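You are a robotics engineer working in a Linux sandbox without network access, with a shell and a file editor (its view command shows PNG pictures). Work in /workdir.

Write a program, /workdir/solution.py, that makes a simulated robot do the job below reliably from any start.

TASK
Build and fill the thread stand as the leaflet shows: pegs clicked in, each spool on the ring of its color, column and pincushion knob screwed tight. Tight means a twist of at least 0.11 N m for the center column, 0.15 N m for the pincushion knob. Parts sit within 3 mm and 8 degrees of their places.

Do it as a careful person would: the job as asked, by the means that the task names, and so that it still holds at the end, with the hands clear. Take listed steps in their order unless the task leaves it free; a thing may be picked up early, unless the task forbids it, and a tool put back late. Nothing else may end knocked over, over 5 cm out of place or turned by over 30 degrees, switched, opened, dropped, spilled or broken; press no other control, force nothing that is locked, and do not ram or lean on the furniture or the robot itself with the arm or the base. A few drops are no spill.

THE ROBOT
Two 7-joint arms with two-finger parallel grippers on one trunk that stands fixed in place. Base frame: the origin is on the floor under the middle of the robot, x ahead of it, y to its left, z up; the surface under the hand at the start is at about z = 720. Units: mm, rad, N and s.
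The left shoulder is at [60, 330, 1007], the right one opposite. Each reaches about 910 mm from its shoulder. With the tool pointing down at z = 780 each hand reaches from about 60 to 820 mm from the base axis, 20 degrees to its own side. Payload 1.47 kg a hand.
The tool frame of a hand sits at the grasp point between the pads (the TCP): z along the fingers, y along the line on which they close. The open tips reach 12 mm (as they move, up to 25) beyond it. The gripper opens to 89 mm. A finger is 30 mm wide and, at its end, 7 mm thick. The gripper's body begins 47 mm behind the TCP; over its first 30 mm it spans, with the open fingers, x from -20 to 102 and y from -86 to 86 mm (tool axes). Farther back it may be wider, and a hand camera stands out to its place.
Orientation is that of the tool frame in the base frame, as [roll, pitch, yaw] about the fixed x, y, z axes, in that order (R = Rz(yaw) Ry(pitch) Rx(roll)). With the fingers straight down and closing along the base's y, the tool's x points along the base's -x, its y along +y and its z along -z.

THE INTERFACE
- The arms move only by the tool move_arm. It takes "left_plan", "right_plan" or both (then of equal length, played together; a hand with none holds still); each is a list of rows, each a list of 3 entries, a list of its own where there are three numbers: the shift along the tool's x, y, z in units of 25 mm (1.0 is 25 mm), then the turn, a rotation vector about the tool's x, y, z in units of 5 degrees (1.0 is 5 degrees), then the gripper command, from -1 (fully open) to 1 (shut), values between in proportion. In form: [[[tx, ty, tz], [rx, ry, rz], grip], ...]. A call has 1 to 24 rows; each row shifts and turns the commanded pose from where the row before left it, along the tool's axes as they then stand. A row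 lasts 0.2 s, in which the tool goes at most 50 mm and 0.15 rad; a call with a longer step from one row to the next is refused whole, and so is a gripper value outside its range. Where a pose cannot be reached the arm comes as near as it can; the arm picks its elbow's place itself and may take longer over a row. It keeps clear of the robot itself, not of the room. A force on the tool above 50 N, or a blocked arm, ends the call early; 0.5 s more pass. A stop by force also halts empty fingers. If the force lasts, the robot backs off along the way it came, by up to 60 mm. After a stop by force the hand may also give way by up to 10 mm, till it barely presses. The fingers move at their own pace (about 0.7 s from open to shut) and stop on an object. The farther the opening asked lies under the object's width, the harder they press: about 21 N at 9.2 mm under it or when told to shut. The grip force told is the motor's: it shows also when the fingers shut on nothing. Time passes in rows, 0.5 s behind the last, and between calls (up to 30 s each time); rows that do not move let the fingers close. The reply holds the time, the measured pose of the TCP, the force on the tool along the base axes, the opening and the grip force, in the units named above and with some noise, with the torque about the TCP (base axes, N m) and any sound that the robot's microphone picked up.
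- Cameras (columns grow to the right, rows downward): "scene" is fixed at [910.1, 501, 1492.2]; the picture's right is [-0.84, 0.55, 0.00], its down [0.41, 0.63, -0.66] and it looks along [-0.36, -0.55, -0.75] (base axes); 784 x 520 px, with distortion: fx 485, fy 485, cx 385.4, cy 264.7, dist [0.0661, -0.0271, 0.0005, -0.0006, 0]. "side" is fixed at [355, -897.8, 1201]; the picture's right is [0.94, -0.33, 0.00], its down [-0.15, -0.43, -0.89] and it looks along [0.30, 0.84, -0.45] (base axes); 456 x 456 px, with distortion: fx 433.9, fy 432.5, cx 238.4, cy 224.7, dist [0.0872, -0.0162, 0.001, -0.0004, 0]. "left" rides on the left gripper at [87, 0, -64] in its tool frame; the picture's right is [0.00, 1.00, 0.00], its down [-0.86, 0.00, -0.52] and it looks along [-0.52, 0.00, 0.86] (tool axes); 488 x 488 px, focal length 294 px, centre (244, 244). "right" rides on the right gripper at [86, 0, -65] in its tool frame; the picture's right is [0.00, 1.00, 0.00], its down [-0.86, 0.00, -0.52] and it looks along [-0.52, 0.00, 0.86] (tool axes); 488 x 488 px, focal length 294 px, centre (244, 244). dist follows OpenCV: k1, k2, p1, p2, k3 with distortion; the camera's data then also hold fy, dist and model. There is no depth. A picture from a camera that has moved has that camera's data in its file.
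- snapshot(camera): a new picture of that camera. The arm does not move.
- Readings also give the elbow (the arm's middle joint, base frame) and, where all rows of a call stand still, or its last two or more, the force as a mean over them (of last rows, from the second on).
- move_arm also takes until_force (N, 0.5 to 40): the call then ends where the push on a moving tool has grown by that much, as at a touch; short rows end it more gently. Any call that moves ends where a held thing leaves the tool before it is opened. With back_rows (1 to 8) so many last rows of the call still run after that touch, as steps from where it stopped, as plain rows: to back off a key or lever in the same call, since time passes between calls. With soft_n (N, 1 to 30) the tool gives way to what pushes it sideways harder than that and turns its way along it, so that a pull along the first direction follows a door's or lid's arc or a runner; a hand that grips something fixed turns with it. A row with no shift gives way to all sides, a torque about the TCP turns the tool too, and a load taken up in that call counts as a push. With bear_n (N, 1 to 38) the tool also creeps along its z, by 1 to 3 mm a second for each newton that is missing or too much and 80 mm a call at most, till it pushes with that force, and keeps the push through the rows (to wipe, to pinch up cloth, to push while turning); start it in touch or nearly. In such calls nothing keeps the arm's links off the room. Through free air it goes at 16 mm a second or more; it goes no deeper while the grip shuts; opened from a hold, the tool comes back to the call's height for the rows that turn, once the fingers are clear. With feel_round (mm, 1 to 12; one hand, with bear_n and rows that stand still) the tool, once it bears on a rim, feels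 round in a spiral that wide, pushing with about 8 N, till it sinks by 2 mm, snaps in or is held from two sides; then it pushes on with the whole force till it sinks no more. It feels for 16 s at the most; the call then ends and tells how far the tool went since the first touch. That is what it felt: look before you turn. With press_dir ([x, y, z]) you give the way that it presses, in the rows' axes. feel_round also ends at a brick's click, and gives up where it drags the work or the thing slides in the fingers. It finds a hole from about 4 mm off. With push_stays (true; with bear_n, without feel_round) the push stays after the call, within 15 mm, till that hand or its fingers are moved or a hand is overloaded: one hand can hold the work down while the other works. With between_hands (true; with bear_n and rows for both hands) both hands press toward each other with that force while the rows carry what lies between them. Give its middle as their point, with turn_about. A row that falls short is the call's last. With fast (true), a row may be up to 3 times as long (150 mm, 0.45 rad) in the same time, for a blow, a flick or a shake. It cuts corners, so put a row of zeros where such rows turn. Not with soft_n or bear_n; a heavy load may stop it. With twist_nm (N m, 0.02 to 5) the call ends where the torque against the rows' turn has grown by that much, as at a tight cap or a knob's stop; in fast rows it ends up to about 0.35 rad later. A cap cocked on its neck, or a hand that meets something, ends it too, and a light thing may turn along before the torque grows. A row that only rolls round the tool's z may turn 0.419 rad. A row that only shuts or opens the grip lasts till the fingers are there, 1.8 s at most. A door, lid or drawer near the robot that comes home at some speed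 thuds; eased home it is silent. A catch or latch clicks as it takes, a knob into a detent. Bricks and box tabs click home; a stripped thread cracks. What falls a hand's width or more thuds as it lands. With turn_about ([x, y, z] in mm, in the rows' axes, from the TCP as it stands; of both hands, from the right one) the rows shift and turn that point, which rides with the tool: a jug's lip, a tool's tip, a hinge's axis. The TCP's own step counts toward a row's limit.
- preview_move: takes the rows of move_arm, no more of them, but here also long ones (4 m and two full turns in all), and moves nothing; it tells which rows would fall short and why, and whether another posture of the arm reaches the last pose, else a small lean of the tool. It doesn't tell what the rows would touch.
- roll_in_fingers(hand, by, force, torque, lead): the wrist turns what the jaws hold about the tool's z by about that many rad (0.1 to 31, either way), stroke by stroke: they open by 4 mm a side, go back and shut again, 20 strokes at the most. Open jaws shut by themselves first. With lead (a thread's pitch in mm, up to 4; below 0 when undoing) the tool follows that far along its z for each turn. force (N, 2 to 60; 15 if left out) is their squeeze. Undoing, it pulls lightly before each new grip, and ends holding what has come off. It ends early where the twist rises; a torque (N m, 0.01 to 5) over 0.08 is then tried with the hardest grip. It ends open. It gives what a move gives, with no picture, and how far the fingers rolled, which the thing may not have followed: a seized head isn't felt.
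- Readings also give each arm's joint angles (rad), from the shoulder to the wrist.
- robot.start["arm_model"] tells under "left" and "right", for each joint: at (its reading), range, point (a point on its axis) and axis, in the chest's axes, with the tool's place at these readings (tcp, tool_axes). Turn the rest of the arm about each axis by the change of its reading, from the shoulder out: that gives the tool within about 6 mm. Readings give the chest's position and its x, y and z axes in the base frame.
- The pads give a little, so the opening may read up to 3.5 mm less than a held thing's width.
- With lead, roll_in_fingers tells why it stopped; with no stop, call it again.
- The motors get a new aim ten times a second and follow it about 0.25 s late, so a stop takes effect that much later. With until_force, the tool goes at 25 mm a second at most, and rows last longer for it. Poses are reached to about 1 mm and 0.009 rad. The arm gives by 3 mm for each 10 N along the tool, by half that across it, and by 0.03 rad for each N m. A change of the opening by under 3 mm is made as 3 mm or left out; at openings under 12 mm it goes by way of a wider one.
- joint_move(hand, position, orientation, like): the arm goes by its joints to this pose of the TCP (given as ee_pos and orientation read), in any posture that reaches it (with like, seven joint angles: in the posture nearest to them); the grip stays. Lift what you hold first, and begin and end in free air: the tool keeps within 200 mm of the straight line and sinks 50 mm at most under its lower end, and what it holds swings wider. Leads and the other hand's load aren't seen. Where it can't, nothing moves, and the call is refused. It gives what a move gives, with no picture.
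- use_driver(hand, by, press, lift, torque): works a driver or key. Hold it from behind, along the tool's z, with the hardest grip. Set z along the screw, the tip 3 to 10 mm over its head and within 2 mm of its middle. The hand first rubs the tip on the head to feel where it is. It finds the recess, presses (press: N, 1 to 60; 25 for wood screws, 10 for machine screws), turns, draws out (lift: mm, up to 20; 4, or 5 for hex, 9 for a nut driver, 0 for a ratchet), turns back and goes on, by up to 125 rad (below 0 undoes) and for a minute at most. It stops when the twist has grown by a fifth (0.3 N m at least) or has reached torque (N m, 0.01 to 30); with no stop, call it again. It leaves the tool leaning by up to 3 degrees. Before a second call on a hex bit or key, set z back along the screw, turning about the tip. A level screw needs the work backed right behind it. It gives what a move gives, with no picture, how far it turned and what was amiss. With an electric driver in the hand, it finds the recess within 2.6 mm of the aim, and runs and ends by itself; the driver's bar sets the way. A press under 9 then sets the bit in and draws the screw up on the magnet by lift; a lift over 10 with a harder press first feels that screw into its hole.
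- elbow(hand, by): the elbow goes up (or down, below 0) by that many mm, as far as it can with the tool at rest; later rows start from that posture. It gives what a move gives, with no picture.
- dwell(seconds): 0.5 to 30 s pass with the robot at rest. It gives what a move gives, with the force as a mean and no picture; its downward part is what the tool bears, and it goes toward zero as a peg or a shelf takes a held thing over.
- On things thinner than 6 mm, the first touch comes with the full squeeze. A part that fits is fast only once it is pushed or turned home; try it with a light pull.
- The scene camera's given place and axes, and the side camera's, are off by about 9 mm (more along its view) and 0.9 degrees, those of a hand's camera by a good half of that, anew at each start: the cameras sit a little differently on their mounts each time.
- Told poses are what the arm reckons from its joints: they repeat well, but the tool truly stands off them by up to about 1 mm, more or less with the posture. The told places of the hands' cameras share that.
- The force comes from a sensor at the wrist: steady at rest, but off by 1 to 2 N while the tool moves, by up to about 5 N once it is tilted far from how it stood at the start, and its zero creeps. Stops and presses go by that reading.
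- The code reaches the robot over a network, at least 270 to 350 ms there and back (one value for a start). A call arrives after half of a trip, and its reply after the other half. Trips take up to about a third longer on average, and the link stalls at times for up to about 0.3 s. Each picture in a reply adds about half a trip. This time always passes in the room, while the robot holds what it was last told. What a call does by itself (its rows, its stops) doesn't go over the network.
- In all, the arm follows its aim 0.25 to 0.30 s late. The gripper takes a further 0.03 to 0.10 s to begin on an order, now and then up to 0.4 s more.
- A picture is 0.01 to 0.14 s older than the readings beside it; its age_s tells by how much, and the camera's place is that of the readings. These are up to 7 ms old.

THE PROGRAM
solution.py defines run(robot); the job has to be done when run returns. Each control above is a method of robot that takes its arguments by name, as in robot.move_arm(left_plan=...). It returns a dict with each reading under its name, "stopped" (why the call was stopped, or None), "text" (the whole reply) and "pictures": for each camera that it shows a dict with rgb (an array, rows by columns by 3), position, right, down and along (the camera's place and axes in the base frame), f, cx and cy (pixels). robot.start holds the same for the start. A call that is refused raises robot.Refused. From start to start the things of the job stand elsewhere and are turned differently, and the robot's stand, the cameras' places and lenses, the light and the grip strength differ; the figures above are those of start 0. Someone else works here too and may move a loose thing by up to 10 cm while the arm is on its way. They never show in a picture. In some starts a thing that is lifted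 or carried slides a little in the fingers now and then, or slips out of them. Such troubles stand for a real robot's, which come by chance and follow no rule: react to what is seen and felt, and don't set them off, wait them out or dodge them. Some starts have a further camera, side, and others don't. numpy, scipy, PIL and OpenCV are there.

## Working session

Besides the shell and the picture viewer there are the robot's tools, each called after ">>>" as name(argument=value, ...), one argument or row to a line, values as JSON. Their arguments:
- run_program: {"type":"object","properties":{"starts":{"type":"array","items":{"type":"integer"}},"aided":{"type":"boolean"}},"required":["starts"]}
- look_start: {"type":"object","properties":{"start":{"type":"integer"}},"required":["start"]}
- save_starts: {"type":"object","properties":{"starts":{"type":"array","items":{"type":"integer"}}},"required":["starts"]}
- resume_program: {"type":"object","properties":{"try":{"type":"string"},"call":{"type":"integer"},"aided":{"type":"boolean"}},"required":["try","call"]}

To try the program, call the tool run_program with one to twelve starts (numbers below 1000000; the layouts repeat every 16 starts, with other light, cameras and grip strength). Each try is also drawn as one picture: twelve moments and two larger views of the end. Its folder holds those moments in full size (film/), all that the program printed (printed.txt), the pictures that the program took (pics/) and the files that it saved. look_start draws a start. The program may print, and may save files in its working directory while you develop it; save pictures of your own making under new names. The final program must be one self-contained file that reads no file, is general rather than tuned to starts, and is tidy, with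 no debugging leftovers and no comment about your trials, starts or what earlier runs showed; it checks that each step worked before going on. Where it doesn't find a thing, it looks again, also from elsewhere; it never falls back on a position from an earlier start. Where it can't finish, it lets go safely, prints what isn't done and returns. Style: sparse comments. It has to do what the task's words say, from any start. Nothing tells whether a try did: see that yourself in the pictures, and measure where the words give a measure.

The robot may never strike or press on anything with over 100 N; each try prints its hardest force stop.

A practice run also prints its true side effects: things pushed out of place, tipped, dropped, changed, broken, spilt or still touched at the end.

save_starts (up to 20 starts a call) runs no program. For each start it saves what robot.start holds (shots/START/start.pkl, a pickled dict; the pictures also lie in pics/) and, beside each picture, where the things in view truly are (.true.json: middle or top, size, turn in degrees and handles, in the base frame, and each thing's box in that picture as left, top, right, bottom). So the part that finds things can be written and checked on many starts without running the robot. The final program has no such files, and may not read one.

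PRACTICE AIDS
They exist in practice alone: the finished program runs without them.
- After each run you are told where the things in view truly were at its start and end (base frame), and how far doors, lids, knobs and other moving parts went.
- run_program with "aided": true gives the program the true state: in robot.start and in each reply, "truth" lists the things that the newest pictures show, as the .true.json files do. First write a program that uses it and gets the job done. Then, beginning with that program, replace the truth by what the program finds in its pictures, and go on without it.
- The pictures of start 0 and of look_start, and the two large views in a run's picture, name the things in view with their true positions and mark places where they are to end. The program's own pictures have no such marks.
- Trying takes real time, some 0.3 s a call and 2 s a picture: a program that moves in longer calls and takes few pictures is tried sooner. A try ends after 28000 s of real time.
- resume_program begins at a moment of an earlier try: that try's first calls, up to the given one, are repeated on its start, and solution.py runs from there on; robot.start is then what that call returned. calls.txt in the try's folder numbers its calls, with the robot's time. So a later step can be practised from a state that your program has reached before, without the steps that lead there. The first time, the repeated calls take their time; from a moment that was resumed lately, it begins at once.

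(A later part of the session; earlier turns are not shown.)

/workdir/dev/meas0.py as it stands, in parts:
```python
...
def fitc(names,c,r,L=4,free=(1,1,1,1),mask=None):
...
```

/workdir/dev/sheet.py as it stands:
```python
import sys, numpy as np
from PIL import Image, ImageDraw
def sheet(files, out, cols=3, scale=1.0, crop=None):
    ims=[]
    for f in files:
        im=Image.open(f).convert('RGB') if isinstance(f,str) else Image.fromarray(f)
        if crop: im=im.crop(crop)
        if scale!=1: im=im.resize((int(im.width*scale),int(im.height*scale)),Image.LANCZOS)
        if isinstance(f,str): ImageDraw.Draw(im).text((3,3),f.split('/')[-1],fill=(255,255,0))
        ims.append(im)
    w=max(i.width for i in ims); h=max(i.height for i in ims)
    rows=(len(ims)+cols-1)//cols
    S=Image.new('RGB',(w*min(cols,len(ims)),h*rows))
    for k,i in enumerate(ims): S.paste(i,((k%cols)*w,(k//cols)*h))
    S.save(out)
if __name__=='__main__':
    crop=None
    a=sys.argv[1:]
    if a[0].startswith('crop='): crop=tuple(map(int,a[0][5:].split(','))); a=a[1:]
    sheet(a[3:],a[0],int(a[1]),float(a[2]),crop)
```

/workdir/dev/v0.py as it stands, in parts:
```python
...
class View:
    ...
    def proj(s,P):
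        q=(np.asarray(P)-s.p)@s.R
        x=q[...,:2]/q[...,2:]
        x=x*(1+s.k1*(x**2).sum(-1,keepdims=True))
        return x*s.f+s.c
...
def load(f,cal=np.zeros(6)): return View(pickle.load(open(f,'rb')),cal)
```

```bash
cd /workdir; R=$(ls -d runs/* | tail -1); cut -c1-260 $R/printed.txt | sed 's/ right / /'
```

```text
go [ 400.  400. 1000.] left [399.7, 400.4, 999.7] [-3.14, 0.0, 3.14] F [0.2, 0.4, 0.0] T [-0.07, 0.02, -0.01] w 88.7 0.0 None clock 2.1
go [ 520. -120.  850.] [519.6, -120.0, 849.6] [-3.14, 0.0, 2.641] F [0.0, -0.1, 0.0] T [0.02, -0.01, -0.01] w 88.7 0.0 None clock 4.1
     J [1.349, 0.463, -0.995, 2.04, 0.497, 0.901, -2.56]
go [ 520.2 -120.   850. ] [519.8, -119.6, 849.6] [-3.141, 0.0, 2.639] F [0.0, -0.1, -0.3] T [0.01, 0.0, -0.01] w 88.7 0.2 None clock 5.1
     J [1.347, 0.463, -0.995, 2.04, 0.499, 0.899, -2.56]
go [ 520.5 -120.   850. ] [521.1, -120.0, 849.6] [-3.141, 0.0, 2.639] F [0.0, 0.1, 0.0] T [-0.01, 0.0, 0.0] w 88.7 0.1 None clock 6.2
     J [1.344, 0.466, -0.991, 2.037, 0.501, 0.901, -2.562]
go [ 520.8 -120.   850. ] [521.0, -119.7, 849.7] [-3.141, 0.0, 2.639] F [0.1, 0.0, 0.0] T [0.0, 0.01, 0.01] w 88.7 0.1 None clock 7.2
     J [1.344, 0.466, -0.991, 2.037, 0.501, 0.901, -2.562]
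go [ 521. -120.  850.] [521.0, -119.7, 849.7] [-3.141, 0.0, 2.639] F [0.0, 0.0, 0.0] T [0.0, 0.0, 0.0] w 88.7 0.0 None clock 8.2
     J [1.344, 0.466, -0.991, 2.037, 0.501, 0.901, -2.562]
go [ 521.2 -120.   850. ] [521.0, -119.7, 849.7] [-3.141, 0.0, 2.639] F [0.0, 0.0, 0.0] T [0.0, -0.01, 0.0] w 88.7 0.1 None clock 9.2
     J [1.344, 0.466, -0.991, 2.037, 0.501, 0.901, -2.562]
go [ 521.5 -120.   850. ] [521.0, -119.7, 849.7] [-3.141, 0.0, 2.639] F [0.0, 0.0, 0.1] T [0.01, -0.01, 0.0] w 88.7 0.1 None clock 10.2
     J [1.344, 0.466, -0.991, 2.037, 0.501, 0.901, -2.562]
go [ 521.8 -120.   850. ] [522.1, -119.7, 849.6] [-3.141, 0.0, 2.639] F [-0.1, 0.0, -0.2] T [0.0, -0.01, 0.0] w 88.7 0.1 None clock 11.2
     J [1.339, 0.469, -0.99, 2.033, 0.503, 0.902, -2.564]
go [ 522. -120.  850.] [522.1, -119.7, 849.7] [-3.141, 0.0, 2.639] F [0.0, 0.1, -0.2] T [-0.02, -0.01, 0.0] w 88.7 0.1 None clock 12.3
     J [1.339, 0.468, -0.99, 2.033, 0.503, 0.902, -2.564]
go [ 521.5 -120.   850. ] [522.0, -119.7, 849.7] [-3.141, 0.0, 2.639] F [-0.1, 0.1, -0.1] T [-0.02, -0.02, 0.0] w 88.7 0.1 None clock 13.3
     J [1.339, 0.469, -0.99, 2.033, 0.503, 0.902, -2.564]
go [ 521. -120.  850.] [520.8, -119.7, 849.8] [-3.141, 0.0, 2.639] F [-0.2, 0.0, -0.2] T [0.0, -0.03, 0.0] w 88.7 0.1 None clock 14.3
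     J [1.342, 0.466, -0.991, 2.037, 0.501, 0.901, -2.562]
go [ 520.5 -120.   850. ] [520.9, -119.7, 849.8] [-3.141, 0.0, 2.639] F [0.0, 0.0, -0.2] T [0.0, -0.01, 0.0] w 88.7 0.0 None clock 15.3
     J [1.342, 0.466, -0.991, 2.037, 0.501, 0.901, -2.562]
go [ 520. -120.  850.] [519.8, -119.6, 849.8] [-3.141, 0.0, 2.639] F [-0.1, 0.0, -0.1] T [0.0, -0.02, 0.0] w 88.7 0.0 None clock 16.3
     J [1.346, 0.463, -0.993, 2.04, 0.497, 0.899, -2.56]
go [ 510. -100.  770.] [509.4, -100.3, 769.5] [-3.142, -0.002, 3.14] F [0.1, -0.2, 0.1] T [0.02, 0.02, 0.01] w 88.7 0.1 None clock 18.0
go [ 510. -100.  760.] [509.7, -100.2, 760.1] [-3.142, -0.002, 3.14] F [0.0, 0.1, -0.2] T [-0.01, -0.01, 0.01] w 88.7 0.1 None clock 19.6
go [ 510. -100.  730.] [509.7, -99.8, 738.5] [-3.142, -0.002, 3.14] F [-0.7, -0.2, 1.0] T [0.0, -0.03, -0.01] w 88.7 0.1 stopped in row 13 (right hand): the force on the tool changed by as much as was asked; the commanded pose now lies on the row's line,
    | stopped in row 13 (right hand): the force on the tool changed by as much as was asked; the commanded pose now lies on the row's line, as far along as the tool got
dwell [509.7, -99.7, 738.5] [-3.142, -0.002, 3.14] F [-0.1, 0.0, 0.3] T [-0.01, -0.02, 0.01] w 88.7 0.3 None clock 24.3
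go [ 510. -100.  760.] [510.2, -100.5, 759.9] [-3.14, -0.003, 3.14] F [0.2, 0.1, 0.0] T [-0.01, 0.01, 0.0] w 66.1 0.0 None clock 26.0
go [ 510. -100.  730.] [510.8, -100.9, 746.0] [-3.142, -0.003, 3.14] F [-0.2, -0.1, 0.6] T [0.0, 0.02, 0.02] w 66.1 0.1 stopped in row 9 (right hand): the force on the tool changed by as much as was asked; the commanded pose now lies on the row's line, a
    | stopped in row 9 (right hand): the force on the tool changed by as much as was asked; the commanded pose now lies on the row's line, as far along as the tool got
dwell [510.8, -100.9, 746.0] [-3.142, -0.003, 3.14] F [0.0, -0.2, 0.4] T [0.01, 0.03, 0.01] w 66.1 0.1 None clock 29.9
go [ 510. -100.  760.] [509.7, -99.3, 759.6] [-3.142, -0.003, 3.14] F [0.1, 0.2, -0.2] T [-0.02, 0.01, 0.0] w 44.1 0.0 None clock 31.5
go [ 510. -100.  730.] [509.9, -98.7, 749.6] [-3.142, -0.003, 3.14] F [-0.2, 0.1, 0.5] T [-0.02, 0.01, 0.02] w 44.1 0.0 stopped in row 7 (right hand): the force on the tool changed by as much as was asked; the commanded pose now lies on the row's line, a
    | stopped in row 7 (right hand): the force on the tool changed by as much as was asked; the commanded pose now lies on the row's line, as far along as the tool got
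dwell [510.0, -100.1, 750.0] [-3.142, -0.003, 3.14] F [0.2, 0.2, 0.0] T [-0.02, 0.02, 0.01] w 44.1 0.0 None clock 35.0
go [ 510. -100.  760.] [509.8, -100.5, 759.7] [-3.142, -0.003, 3.14] F [0.2, 0.2, 0.0] T [-0.02, 0.01, 0.0] w 22.0 0.1 None clock 36.6
go [ 510. -100.  730.] [509.7, -101.3, 751.3] [-3.142, -0.003, 3.14] F [-0.3, 0.1, 0.4] T [0.0, -0.01, 0.0] w 22.0 0.2 stopped in row 7 (right hand): the force on the tool changed by as much as was asked; the commanded pose now lies on the row's line, as
    | stopped in row 7 (right hand): the force on the tool changed by as much as was asked; the commanded pose now lies on the row's line, as far along as the tool got
dwell [509.7, -101.2, 751.3] [-3.142, -0.003, 3.14] F [-0.2, -0.1, 0.2] T [0.0, 0.0, 0.0] w 22.0 0.0 None clock 40.0
go [ 510. -100.  760.] [509.9, -99.5, 759.8] [-3.142, -0.003, 3.14] F [0.1, 0.1, 0.0] T [-0.01, 0.0, 0.0] w 0.0 22.5 None clock 41.6
go [ 510. -100.  730.] [510.3, -99.7, 750.5] [-3.142, -0.003, 3.14] F [-0.3, -0.2, 0.6] T [0.02, -0.01, 0.01] w 0.0 21.9 stopped in row 7 (right hand): the force on the tool changed by as much as was asked; the commanded pose now lies on the row's line, 
    | stopped in row 7 (right hand): the force on the tool changed by as much as was asked; the commanded pose now lies on the row's line, as far along as the tool got
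dwell [510.3, -99.7, 750.5] [-3.142, -0.003, 3.14] F [-0.3, 0.0, 0.3] T [0.03, -0.01, 0.01] w 0.0 22.2 None clock 45.1
go [ 510. -100.  850.] [508.9, -100.3, 849.7] [-3.142, -0.002, 3.14] F [0.0, 0.2, -0.2] T [-0.03, 0.0, 0.0] w 24.9 0.1 None clock 46.5
go [ 548.5 -215.2  850. ] [547.4, -214.5, 850.4] [3.14, -0.003, -3.141] F [0.2, 0.5, 0.4] T [-0.06, 0.02, 0.0] w 24.9 0.1 None clock 47.9
go [ 548.5 -215.2  796. ] [548.3, -215.0, 796.1] [-3.14, -0.003, 3.14] F [-0.3, 0.7, 0.1] T [-0.08, -0.06, 0.01] w 24.9 0.0 None clock 51.4
go [ 548.5 -215.2  796. ] [548.3, -215.0, 796.0] [-3.142, -0.003, 3.14] F [0.0, 0.1, 0.1] T [-0.01, -0.01, 0.01] w 6.7 28.0 None clock 52.9
go [ 548.5 -215.2  830. ] [548.0, -215.0, 830.5] [-3.142, -0.003, -3.141] F [0.2, 0.0, 0.0] T [0.0, 0.01, -0.01] w 6.7 27.8 None clock 55.0
go [ 643.6 -128.2  830. ] [643.0, -128.0, 830.5] [-3.14, -0.003, 3.14] F [0.4, -0.1, 0.2] T [0.01, 0.03, 0.0] w 6.7 27.9 None clock 56.5
go [ 643.6 -128.2  816. ] [642.8, -127.5, 817.1] [-3.142, -0.002, 3.14] F [0.3, 0.1, 0.2] T [-0.01, 0.04, 0.01] w 6.7 28.1 None clock 57.7
go [ 643.6 -128.2  795. ] [643.5, -127.2, 808.4] [-3.142, -0.002, 3.14] F [0.4, 0.6, 0.2] T [0.02, -0.01, 0.0] w 6.7 27.4 stopped in row 11 (right hand): the force on the tool changed by as much as was asked; the commanded pose now lies on the row's line
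    | stopped in row 11 (right hand): the force on the tool changed by as much as was asked; the commanded pose now lies on the row's line, as far along as the tool got
dwell [643.5, -127.2, 808.7] [-3.142, -0.003, 3.14] F [-0.1, 0.4, 0.3] T [0.01, 0.0, 0.0] w 6.7 27.6 None clock 62.6
feel [647.3, -127.2, 800.6] [-3.138, 0.012, 3.138] F [-0.5, 0.0, 0.6] T [-0.01, -0.03, 0.0] w 6.7 28.4 stopped in row 3 (right hand): it sank and bears again, or is held from two sides; the commanded pose is now the measured one clock 67.4
    | the tool went since the first touch: [2.8, 0.3, -6.0]
    | stopped in row 3 (right hand): it sank and bears again, or is held from two sides; the commanded pose is now the measured one
go [ 647.3 -127.2  800.6] [648.3, -126.9, 800.6] [-3.138, 0.012, 3.138] F [0.0, 0.1, 0.2] T [-0.01, -0.02, 0.0] w 24.9 0.1 None clock 69.6
go [ 643.6 -128.2  860. ] [643.5, -128.6, 859.3] [-3.136, 0.012, 3.138] F [0.0, -0.5, -0.4] T [0.08, 0.01, 0.01] w 24.9 0.1 None clock 70.8
go [ 605.4 -334.5  860. ] [606.7, -333.2, 860.0] [-3.142, 0.0, 2.239] F [0.0, 0.1, 0.1] T [0.0, 0.0, 0.01] w 46.1 0.0 None clock 74.3
go [ 605.4 -334.5  775. ] [606.1, -333.2, 774.9] [-3.142, 0.0, 2.239] F [0.0, 0.0, 0.1] T [0.02, -0.01, 0.01] w 46.1 0.1 None clock 78.7
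go [ 605.4 -334.5  775. ] [606.1, -333.2, 775.1] [3.14, 0.0, 2.239] F [0.0, 0.1, 0.1] T [0.0, -0.01, 0.01] w 0.0 22.3 None clock 80.1
go [ 605.4 -334.5  860. ] [606.4, -333.5, 859.7] [3.14, 0.002, 2.239] F [-0.3, 0.0, -0.2] T [0.01, -0.04, 0.01] w 0.0 22.9 None clock 81.9
go [ 643.6 -128.2  860. ] [644.6, -127.6, 859.4] [-3.138, -0.002, -3.138] F [0.0, 0.0, 0.1] T [-0.01, -0.03, -0.01] w 0.0 23.1 None clock 84.1
go [ 643.6 -128.2  850. ] [644.2, -127.8, 849.2] [-3.14, -0.002, -3.14] F [0.0, -0.1, 0.1] T [0.02, -0.01, 0.0] w 0.0 22.7 None clock 85.4
go [ 643.6 -128.2  785. ] [645.0, -126.9, 824.3] [-3.14, -0.002, -3.14] F [0.2, -0.1, 0.9] T [0.01, 0.02, 0.0] w 0.0 21.8 stopped in row 11 (right hand): the force on the tool changed by as much as was asked; the commanded pose now lies on the row's line
    | stopped in row 11 (right hand): the force on the tool changed by as much as was asked; the commanded pose now lies on the row's line, as far along as the tool got
dwell [644.9, -126.8, 824.3] [-3.14, -0.002, -3.14] F [0.0, -0.1, 1.0] T [0.01, 0.02, 0.0] w 0.0 22.0 None clock 90.2
go [ 645.  -126.9  824.3] [644.2, -127.5, 824.5] [-3.14, 0.0, -3.14] F [0.1, 0.1, 0.1] T [0.0, 0.01, 0.0] w 44.1 0.0 None clock 93.4
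go [ 643.6 -128.2  860. ] [642.8, -129.5, 860.6] [-3.14, 0.0, -3.14] F [-0.1, 0.2, 0.2] T [-0.02, -0.01, -0.01] w 44.1 0.0 None clock 94.5
```

```bash
cd /workdir; R=runs/004_start2; python3 dev/sheet.py tmp/a.png 3 1 $R/peghover.png $R/peggrip.png $R/pegover.png $R/pegtouch.png $R/pegin.png $R/pegdone.png; cat $R/calls.txt | tail -28
```

```text
35 52.9 s move_arm
36 53.1 s snapshot
37 55.0 s move_arm
38 56.5 s move_arm
39 57.7 s move_arm
40 58.0 s snapshot
41 61.3 s move_arm
42 62.6 s dwell
43 62.9 s snapshot
44 67.4 s move_arm
45 67.7 s snapshot
46 69.6 s move_arm
47 70.8 s move_arm
48 71.1 s snapshot
49 74.3 s move_arm
50 78.7 s move_arm
51 80.1 s move_arm
52 80.4 s snapshot
53 81.9 s move_arm
54 84.1 s move_arm
55 85.4 s move_arm
56 85.6 s snapshot
57 88.9 s move_arm
58 90.2 s dwell
59 90.5 s snapshot
60 93.4 s move_arm
61 94.5 s move_arm
62 94.8 s snapshot
```

View /workdir/tmp/a.png

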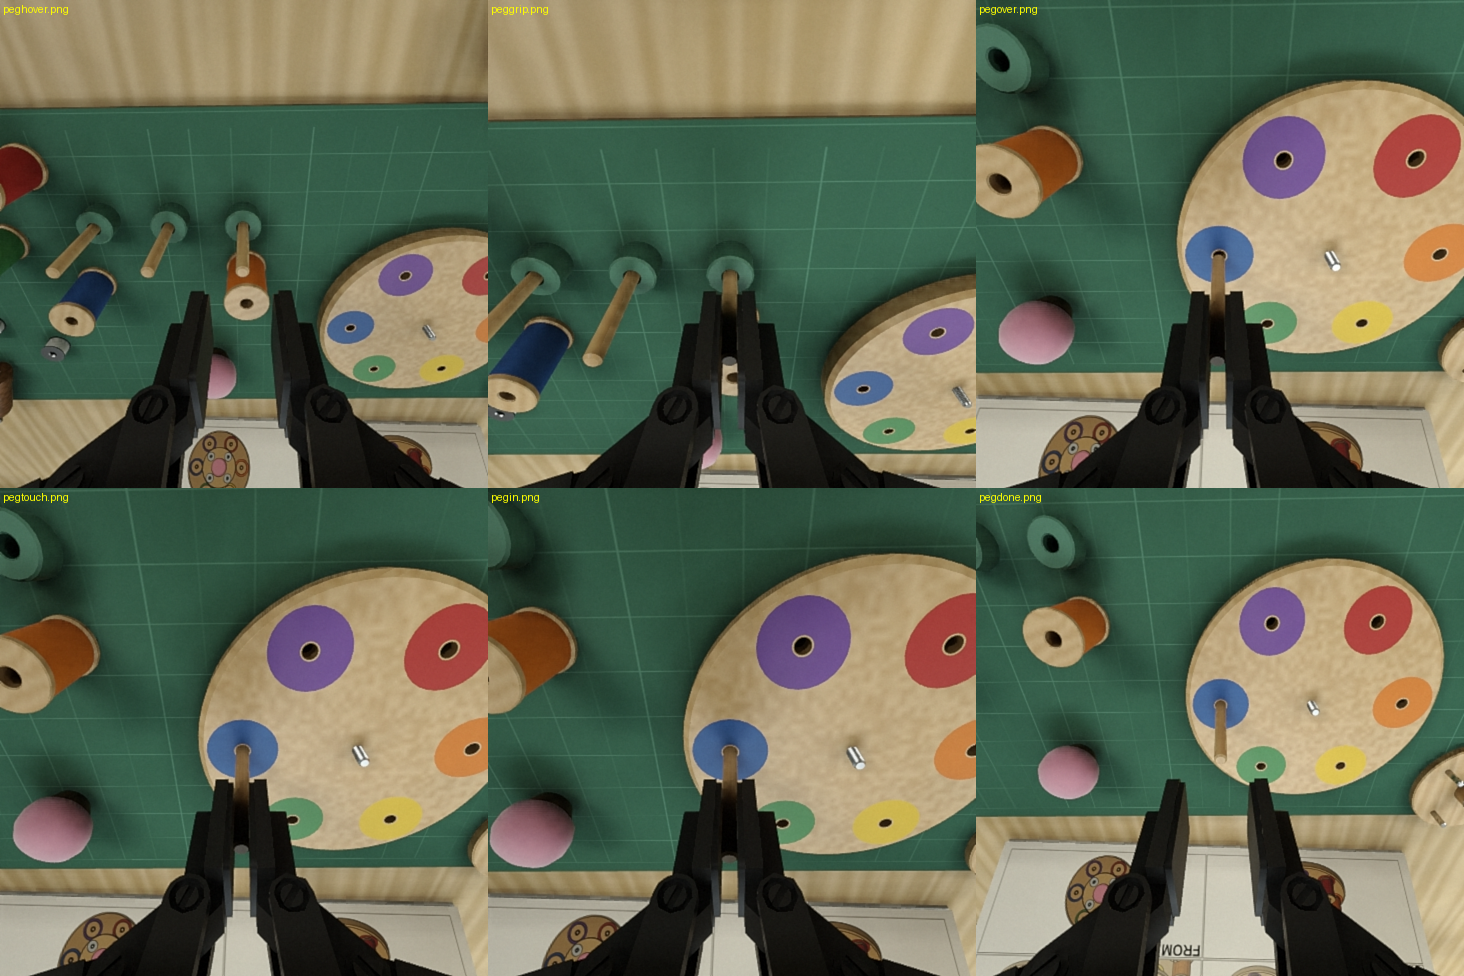

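View /workdir/runs/004_start2/film.png

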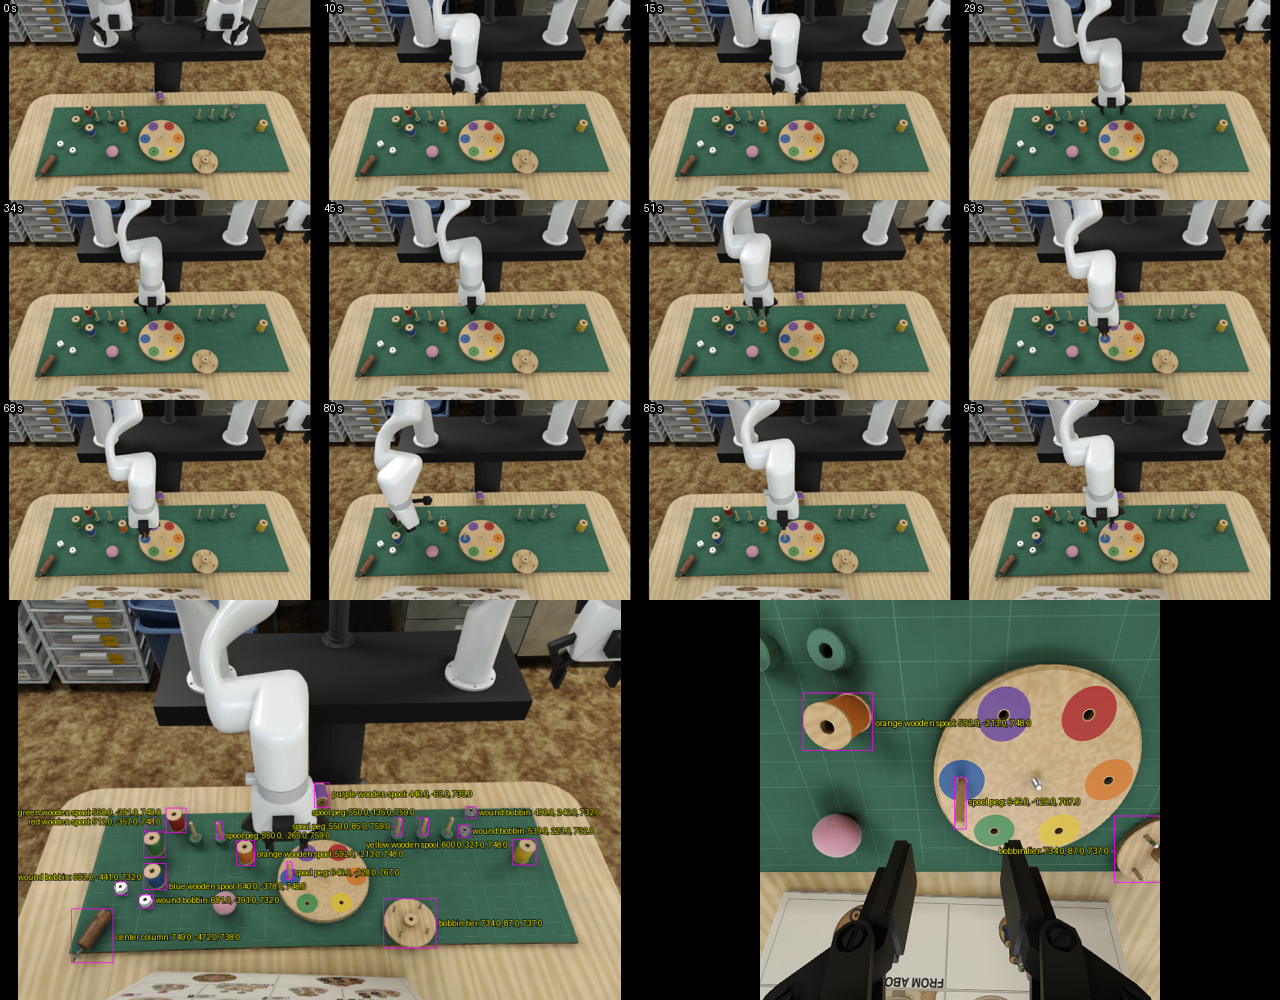

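```bash
cd /workdir; R=runs/004_start2; python3 dev/sheet.py crop=194,220,294,400 tmp/a.png 4 4 $R/peggrip.png $R/pegover.png $R/pegtouch.png $R/pegin.png; cat > dev/meas1.py <<'EOF'
import sys; sys.path.insert(0,'dev')
from meas0 import *
for n in ['pegover','pegtouch','pegin','pegdone','spoolover','spoolin','spooldone']:
    v=load(f'runs/004_start2/{n}.pkl',x); print(n, v.p0.round(1))
    fitc([v],[589.6,-97.1,741.5],19.38,free=(1,1,1,0)); fitc([v],[589.6,-34.7,741.5],19.38,free=(1,1,1,0))
EOF
python3 dev/meas1.py | sed 's/\[<v0.*>\]//'
```

```text
pegover [ 556.1 -128.   880.5]
 [589.73 -96.82 741.89  19.38] 0.04
 [589.72 -34.52 741.85  19.38] 0.07
pegtouch [ 556.5 -127.6  872.9]
 [589.62 -96.73 741.85  19.38] 0.06
 [589.62 -34.51 741.87  19.38] 0.07
pegin [ 559.2 -127.2  863.7]
 [589.51 -96.98 741.95  19.38] 0.06
 [589.56 -34.66 741.78  19.38] 0.12
pegdone [ 555.9 -128.   923.1]
 [589.38 -96.85 741.37  19.38] 0.05
 [589.43 -34.39 741.17  19.38] 0.06
spoolover [ 557.3 -128.2  913.5]
 [589.82 -96.67 741.36  19.38] 0.06
 [589.87 -34.29 741.26  19.38] 0.05
spoolin [ 558.  -127.2  888.5]
 [589.67 -96.7  741.64  19.38] 0.06
 [589.72 -34.37 741.54  19.38] 0.06
spooldone [ 555.4 -129.7  924.7]
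 [589.7  -96.65 741.33  19.38] 0.04
 [589.75 -34.26 741.23  19.38] 0.04
```

View /workdir/tmp/a.png

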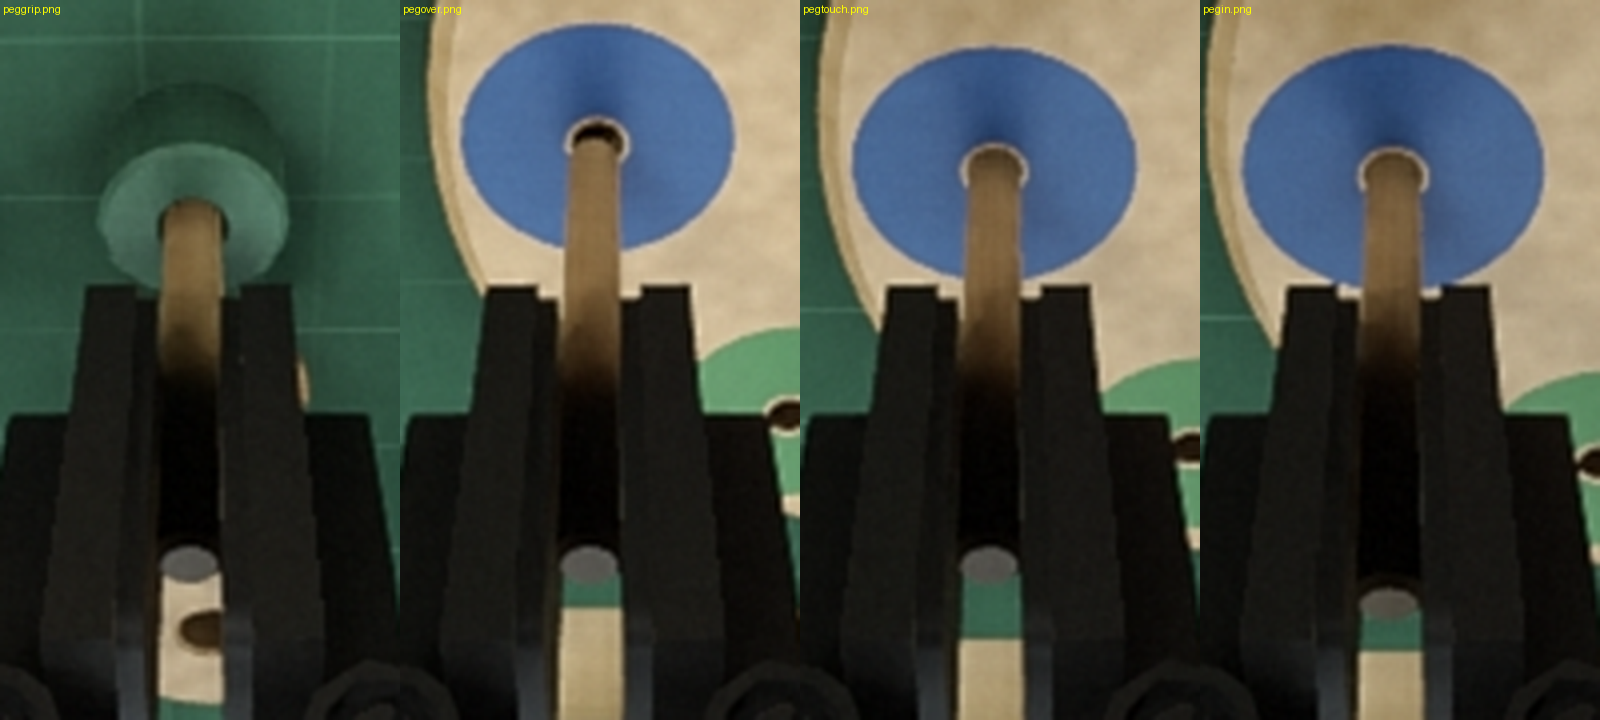

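```bash
cd /workdir; cat > dev/fing.py <<'EOF'
import sys; sys.path.insert(0,'dev')
from v0 import *
x=np.load('tmp/cal2r.npy')
out=[]
for n in ['cal0','fing1','fing3','fing5']:
    pic=pickle.load(open(f'runs/003_start2/{n}.pkl','rb'))
    v=View(pic,x)
    if n=='fing3':
        Rt=Rot.from_euler('xyz',[3.14,-0.007,-3.138]).as_matrix(); pt=np.array([500.3,-328.6,951.0])
        print('mount',Rt.T@(v.p0-pt),'\n',(Rt.T@v.R0).round(4))
    al=np.array([-0.5165,0,0.8563]); M=np.array([[0,1,0],np.cross(al,[0,1,0]),al]).T
    Rt=v.R0@M.T; pt=v.p0-Rt@np.array([86.4,0,-64.6])
    y,z=np.meshgrid(np.arange(-100,100,.25),np.arange(-50,35,.25))
    P=pt+np.stack([15+0*y,y,z],-1)@Rt.T
    im=cv2.remap(v.rgb,v.proj(P).astype(np.float32),None,cv2.INTER_CUBIC)
    im=(255*(im/255.)**0.5).astype(np.uint8)
    for k in range(0,800,40): im[::3,k]=(255,0,0)
    for k in range(0,340,40): im[k,::3]=(255,0,0)
    im[200,::2]=(0,0,255); im[::2,400]=(0,0,255)
    out.append(im)
cv2.imwrite('tmp/a.png',np.vstack([np.hstack(out[:2]),np.hstack(out[2:])])[...,::-1])
out=[]
for n,c,a in [('col0',[748.4,-470.4,738],-0.40),('bob0',[748.4,-470.4,738],-0.4)]:
    v=load(f'runs/003_start2/{n}.pkl',x)
    d=np.array([np.cos(a),np.sin(a),0]); s=np.cross(d,np.array(c)-v.p); s/=np.linalg.norm(s)
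    u,w=np.meshgrid(np.arange(-70,70,.125),np.arange(-25,25,.125))
    im=cv2.remap(v.rgb,v.proj(c+u[...,None]*d+w[...,None]*s).astype(np.float32),None,cv2.INTER_CUBIC)
    im[::4,::80]=(255,255,0); im[40::80,::4]=(255,255,0)
    out.append(im)
cv2.imwrite('tmp/b.png',np.vstack(out)[...,::-1])
EOF
python3 dev/fing.py
```

```text
mount [ 87.05346756  -0.68695141 -63.99337374] 
 [[-1.300e-03 -8.565e-01 -5.161e-01]
 [ 1.000e+00 -5.000e-04 -1.600e-03]
 [ 1.100e-03 -5.161e-01  8.565e-01]]
```

View /workdir/tmp/a.png

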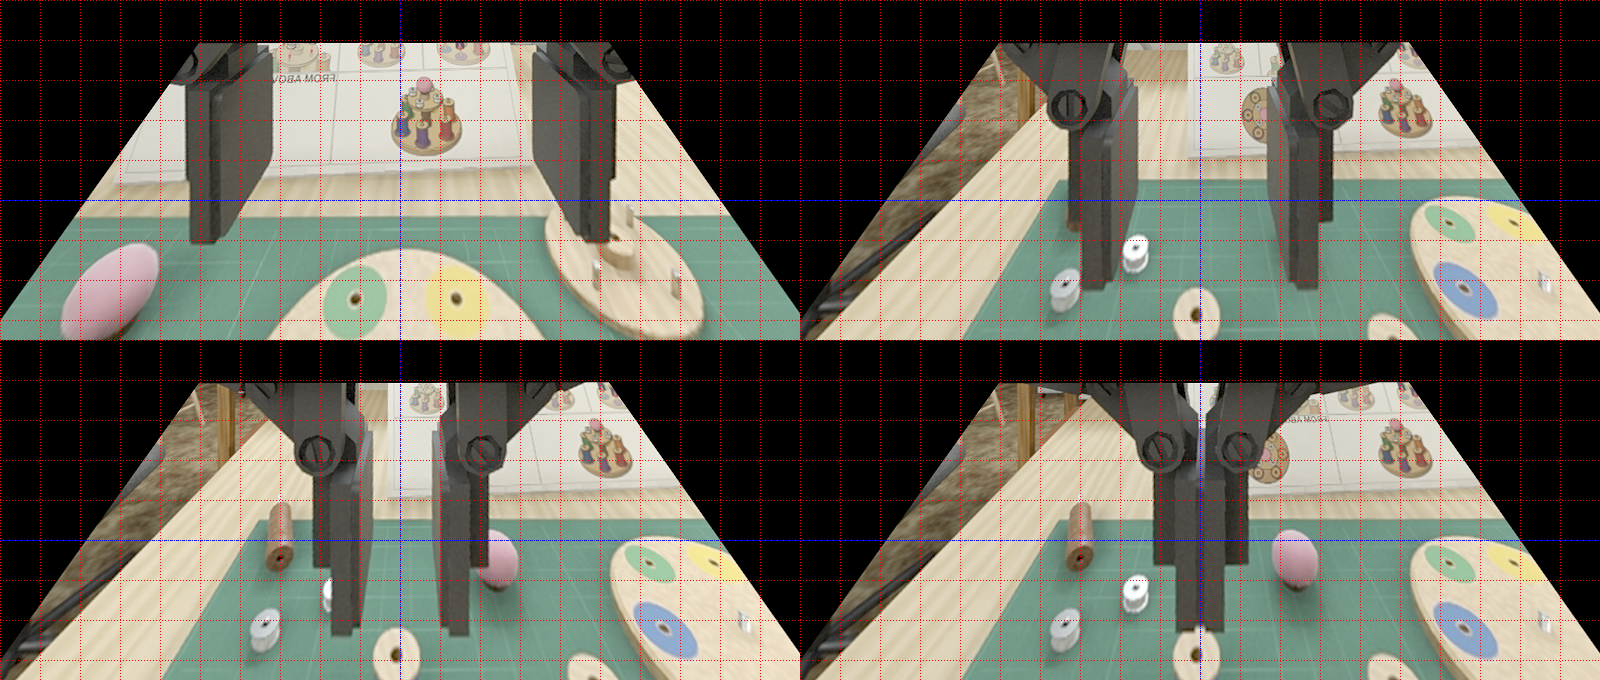

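View /workdir/tmp/b.png

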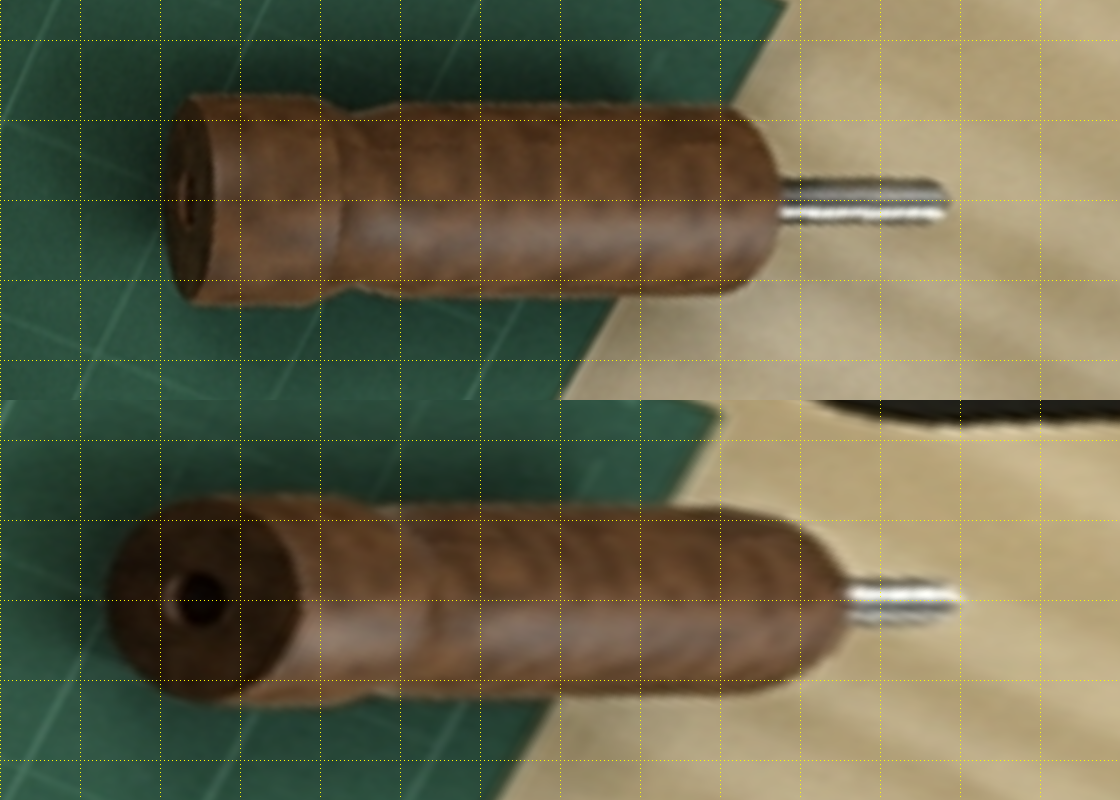

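```bash
cd /workdir; cat > dev/collect.py <<'EOF'
import time, pickle, os
import numpy as np, cv2
from scipy.spatial.transform import Rotation as Rot
DOWN = np.diag([-1.0, 1.0, -1.0]); SIDE = {'left': 1, 'right': -1}
CAM = np.array([87., 0, -64]); LOOK = np.array([-0.516, 0, 0.857])
def rot(v): return Rot.from_rotvec(v).as_matrix()
def frame(yaw, lean): return rot([lean[0], lean[1], 0]) @ rot([0, 0, yaw]) @ DOWN
def pitched(yaw, pitch): return pitch * np.array([np.sin(yaw), -np.cos(yaw)])
def split(R):
    z = R[:, 2]; ax = np.cross([0, 0, -1.], z); s = np.linalg.norm(ax)
    lean = ax / s * np.arctan2(s, -z[2]) if s > 1e-9 else np.zeros(3)
    x = rot(-lean) @ R[:, 0]
    return np.arctan2(-x[1], -x[0]), lean[:2]
def az(h, p): return np.arctan2(p[1] - 330 * SIDE[h], p[0] - 60)
def stretch(h, p, R):
    w = p - 247 * R[:, 2] - [60, 330 * SIDE[h], 1007]
    a = w @ R[:, 2]
    return np.hypot(a, np.sqrt(max(w @ w - a * a, 0)) - 76)
class Bot:
    def __init__(s, robot):
        s.r = robot; s.last = robot.start; s.aim = {}; s.grip = {'left': -1., 'right': -1.}
        for h in SIDE: s.sync(h)
        s.t0 = time.time()
    def sync(s, h):
        p = np.array(s.last[h + '_ee_pos']); yaw, lean = split(Rot.from_euler('xyz', s.last[h + '_orientation']).as_matrix())
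        guess = az(h, p) + SIDE[h] * (np.pi + s.last[h + '_joint angles'][6] - 0.2)
        yaw += 2 * np.pi * np.round((guess - yaw) / (2 * np.pi))
        s.aim[h] = np.r_[p, yaw, lean]
    def go(s, **goals):
        n = 1
        for h, g in goals.items():
            d = g - s.aim[h]
            n = max(n, int(np.ceil(max(np.linalg.norm(d[:3]) / 47, np.linalg.norm(d[3:]) / 0.135))))
        plans = {}
        for h, g in goals.items():
            q = np.linspace(s.aim[h], g, n + 1); Rs = [frame(a[3], a[4:]) for a in q]
            plans[h + '_plan'] = [[(Rs[i].T @ (q[i + 1, :3] - q[i, :3]) / 25).tolist(), (Rot.from_matrix(Rs[i].T @ Rs[i + 1]).as_rotvec(degrees=True) / 5).tolist(), s.grip[h]] for i in range(n)]
        for i in range(0, n, 24):
            t = time.time()
            s.last = s.r.move_arm(**{k: v[i:i + 24] for k, v in plans.items()})
            extra = [l for l in s.last['text'].split('\n') if 'reach' in l or 'stop' in l]
            print('go', {h: g.round(2).tolist() for h, g in goals.items()}, n, s.last['clock'], 'wall %.1f %.0f' % (time.time() - t, time.time() - s.t0), extra, [s.last[h + '_joint angles'] for h in goals])
            if extra: break
        for h in goals: s.sync(h)
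    def snap(s, h, name):
        t = time.time()
        r = s.r.snapshot(camera=h); pic = dict(r['pictures'][h]); pic['truth'] = r.get('truth'); pic['hand'] = h
        pic['reading'] = {k: v for k, v in s.last.items() if k.startswith(h)}
        pickle.dump(pic, open(name + '.pkl', 'wb')); print('snap', name, 'wall %.1f' % (time.time() - t))
        return pic
    def viewpose(s, h, P, dist, rho, pitch):
        yaw = az(h, P) + SIDE[h] * rho; lean = pitched(yaw, pitch); R = frame(yaw, lean)
        p = np.array(P, float) - R @ (CAM + dist * LOOK)
        back = np.array([np.cos(az(h, P)), np.sin(az(h, P)), 0])
        while stretch(h, p, R) > 635: p -= 3 * back
        p[2] = max(p[2], 840)
        return np.r_[p, yaw, lean]

def run(robot):
    b = Bot(robot); pics = []
    def sp(h, x, y):
        yaw = az(h, [x, y]) + SIDE[h] * 0.25
        yaw = max(yaw, 0) if h == 'left' else min(yaw, 0)
        return np.r_[x, y, 985, yaw, pitched(yaw, 0.15 if x > 600 else 0)]
    for k, (x, yr, yl) in enumerate([(470, -430, 130), (660, -430, 130), (660, -130, 430), (470, -130, 430)]):
        b.go(right=sp('right', x, yr), left=sp('left', x, yl))
        for h in SIDE: pics.append(b.snap(h, f'survey_{h}{k}'))
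    T = {}
    for p in pics:
        for t in p['truth']: T[(t['name'], tuple(t['centre']))] = t
    T = list(T.values())
    B = np.mean([t['centre'] for t in T if t['name'] == 'spool peg'], 0); B = np.array([B[0] + 95, B[1], 742])
    best = (0, None)
    for p in pics:
        hsv = cv2.cvtColor(p['rgb'], cv2.COLOR_RGB2HSV)
        m = ((hsv[..., 0] > 155) & (hsv[..., 0] < 176) & (hsv[..., 1] > 50) & (hsv[..., 1] < 150) & (hsv[..., 2] > 80)).astype(np.uint8)
        m = cv2.morphologyEx(m, cv2.MORPH_OPEN, np.ones((7, 7)))
        n, _, st, ce = cv2.connectedComponentsWithStats(m)
        for i in range(1, n):
            d = (ce[i, 0] - 244) / 294 * np.array(p['right']) + (ce[i, 1] - 244) / 294 * np.array(p['down']) + np.array(p['along'])
            P = np.array(p['position']) + d * (752 - p['position'][2]) / d[2]
            if st[i, 4] > best[0] and P[0] < B[0] + 230: best = (st[i, 4], P)
    if best[1] is not None: T.append({'name': 'knob', 'centre': best[1].tolist(), 'tilt': 90})
    print(B, best)
    for h in ('right', 'left'):
        for k, (d, rho, pitch) in enumerate([(190, .3, .3), (230, 1.0, 0), (190, 1.7, 0), (200, 2.4, -.1), (190, 3.1, -.35)]):
            b.go(**{h: b.viewpose(h, B, d, rho, pitch)}); b.snap(h, f'cal_{h}{k}')
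        mine = [t for t in T if (t['centre'][1] > B[1]) == (h == 'left')]
        seen = set(); pick = []
        for t in sorted(mine, key=lambda t: -t['tilt']):
            kind = t['name'].split()[-1]
            if kind not in seen or t['tilt'] > 3 or t['centre'][2] < 730: pick.append(t); seen.add(kind)
        pick.sort(key=lambda t: abs(t['centre'][1] - B[1]))
        for rho, pitch, seq in [(3.1, -.15, pick), (1.7, 0, pick[::-1])]:
            for t in seq:
                b.go(**{h: b.viewpose(h, t['centre'], 190, rho, pitch)})
                b.snap(h, 'hover_%s_%s%d_%d' % (h, t['name'].split()[-1], pick.index(t), rho))
        b.go(**{h: np.r_[450, 400 * SIDE[h], 950, SIDE[h] * 1.5, 0, 0]})
EOF
cp dev/collect.py solution.py
```

```text
(no output)
```

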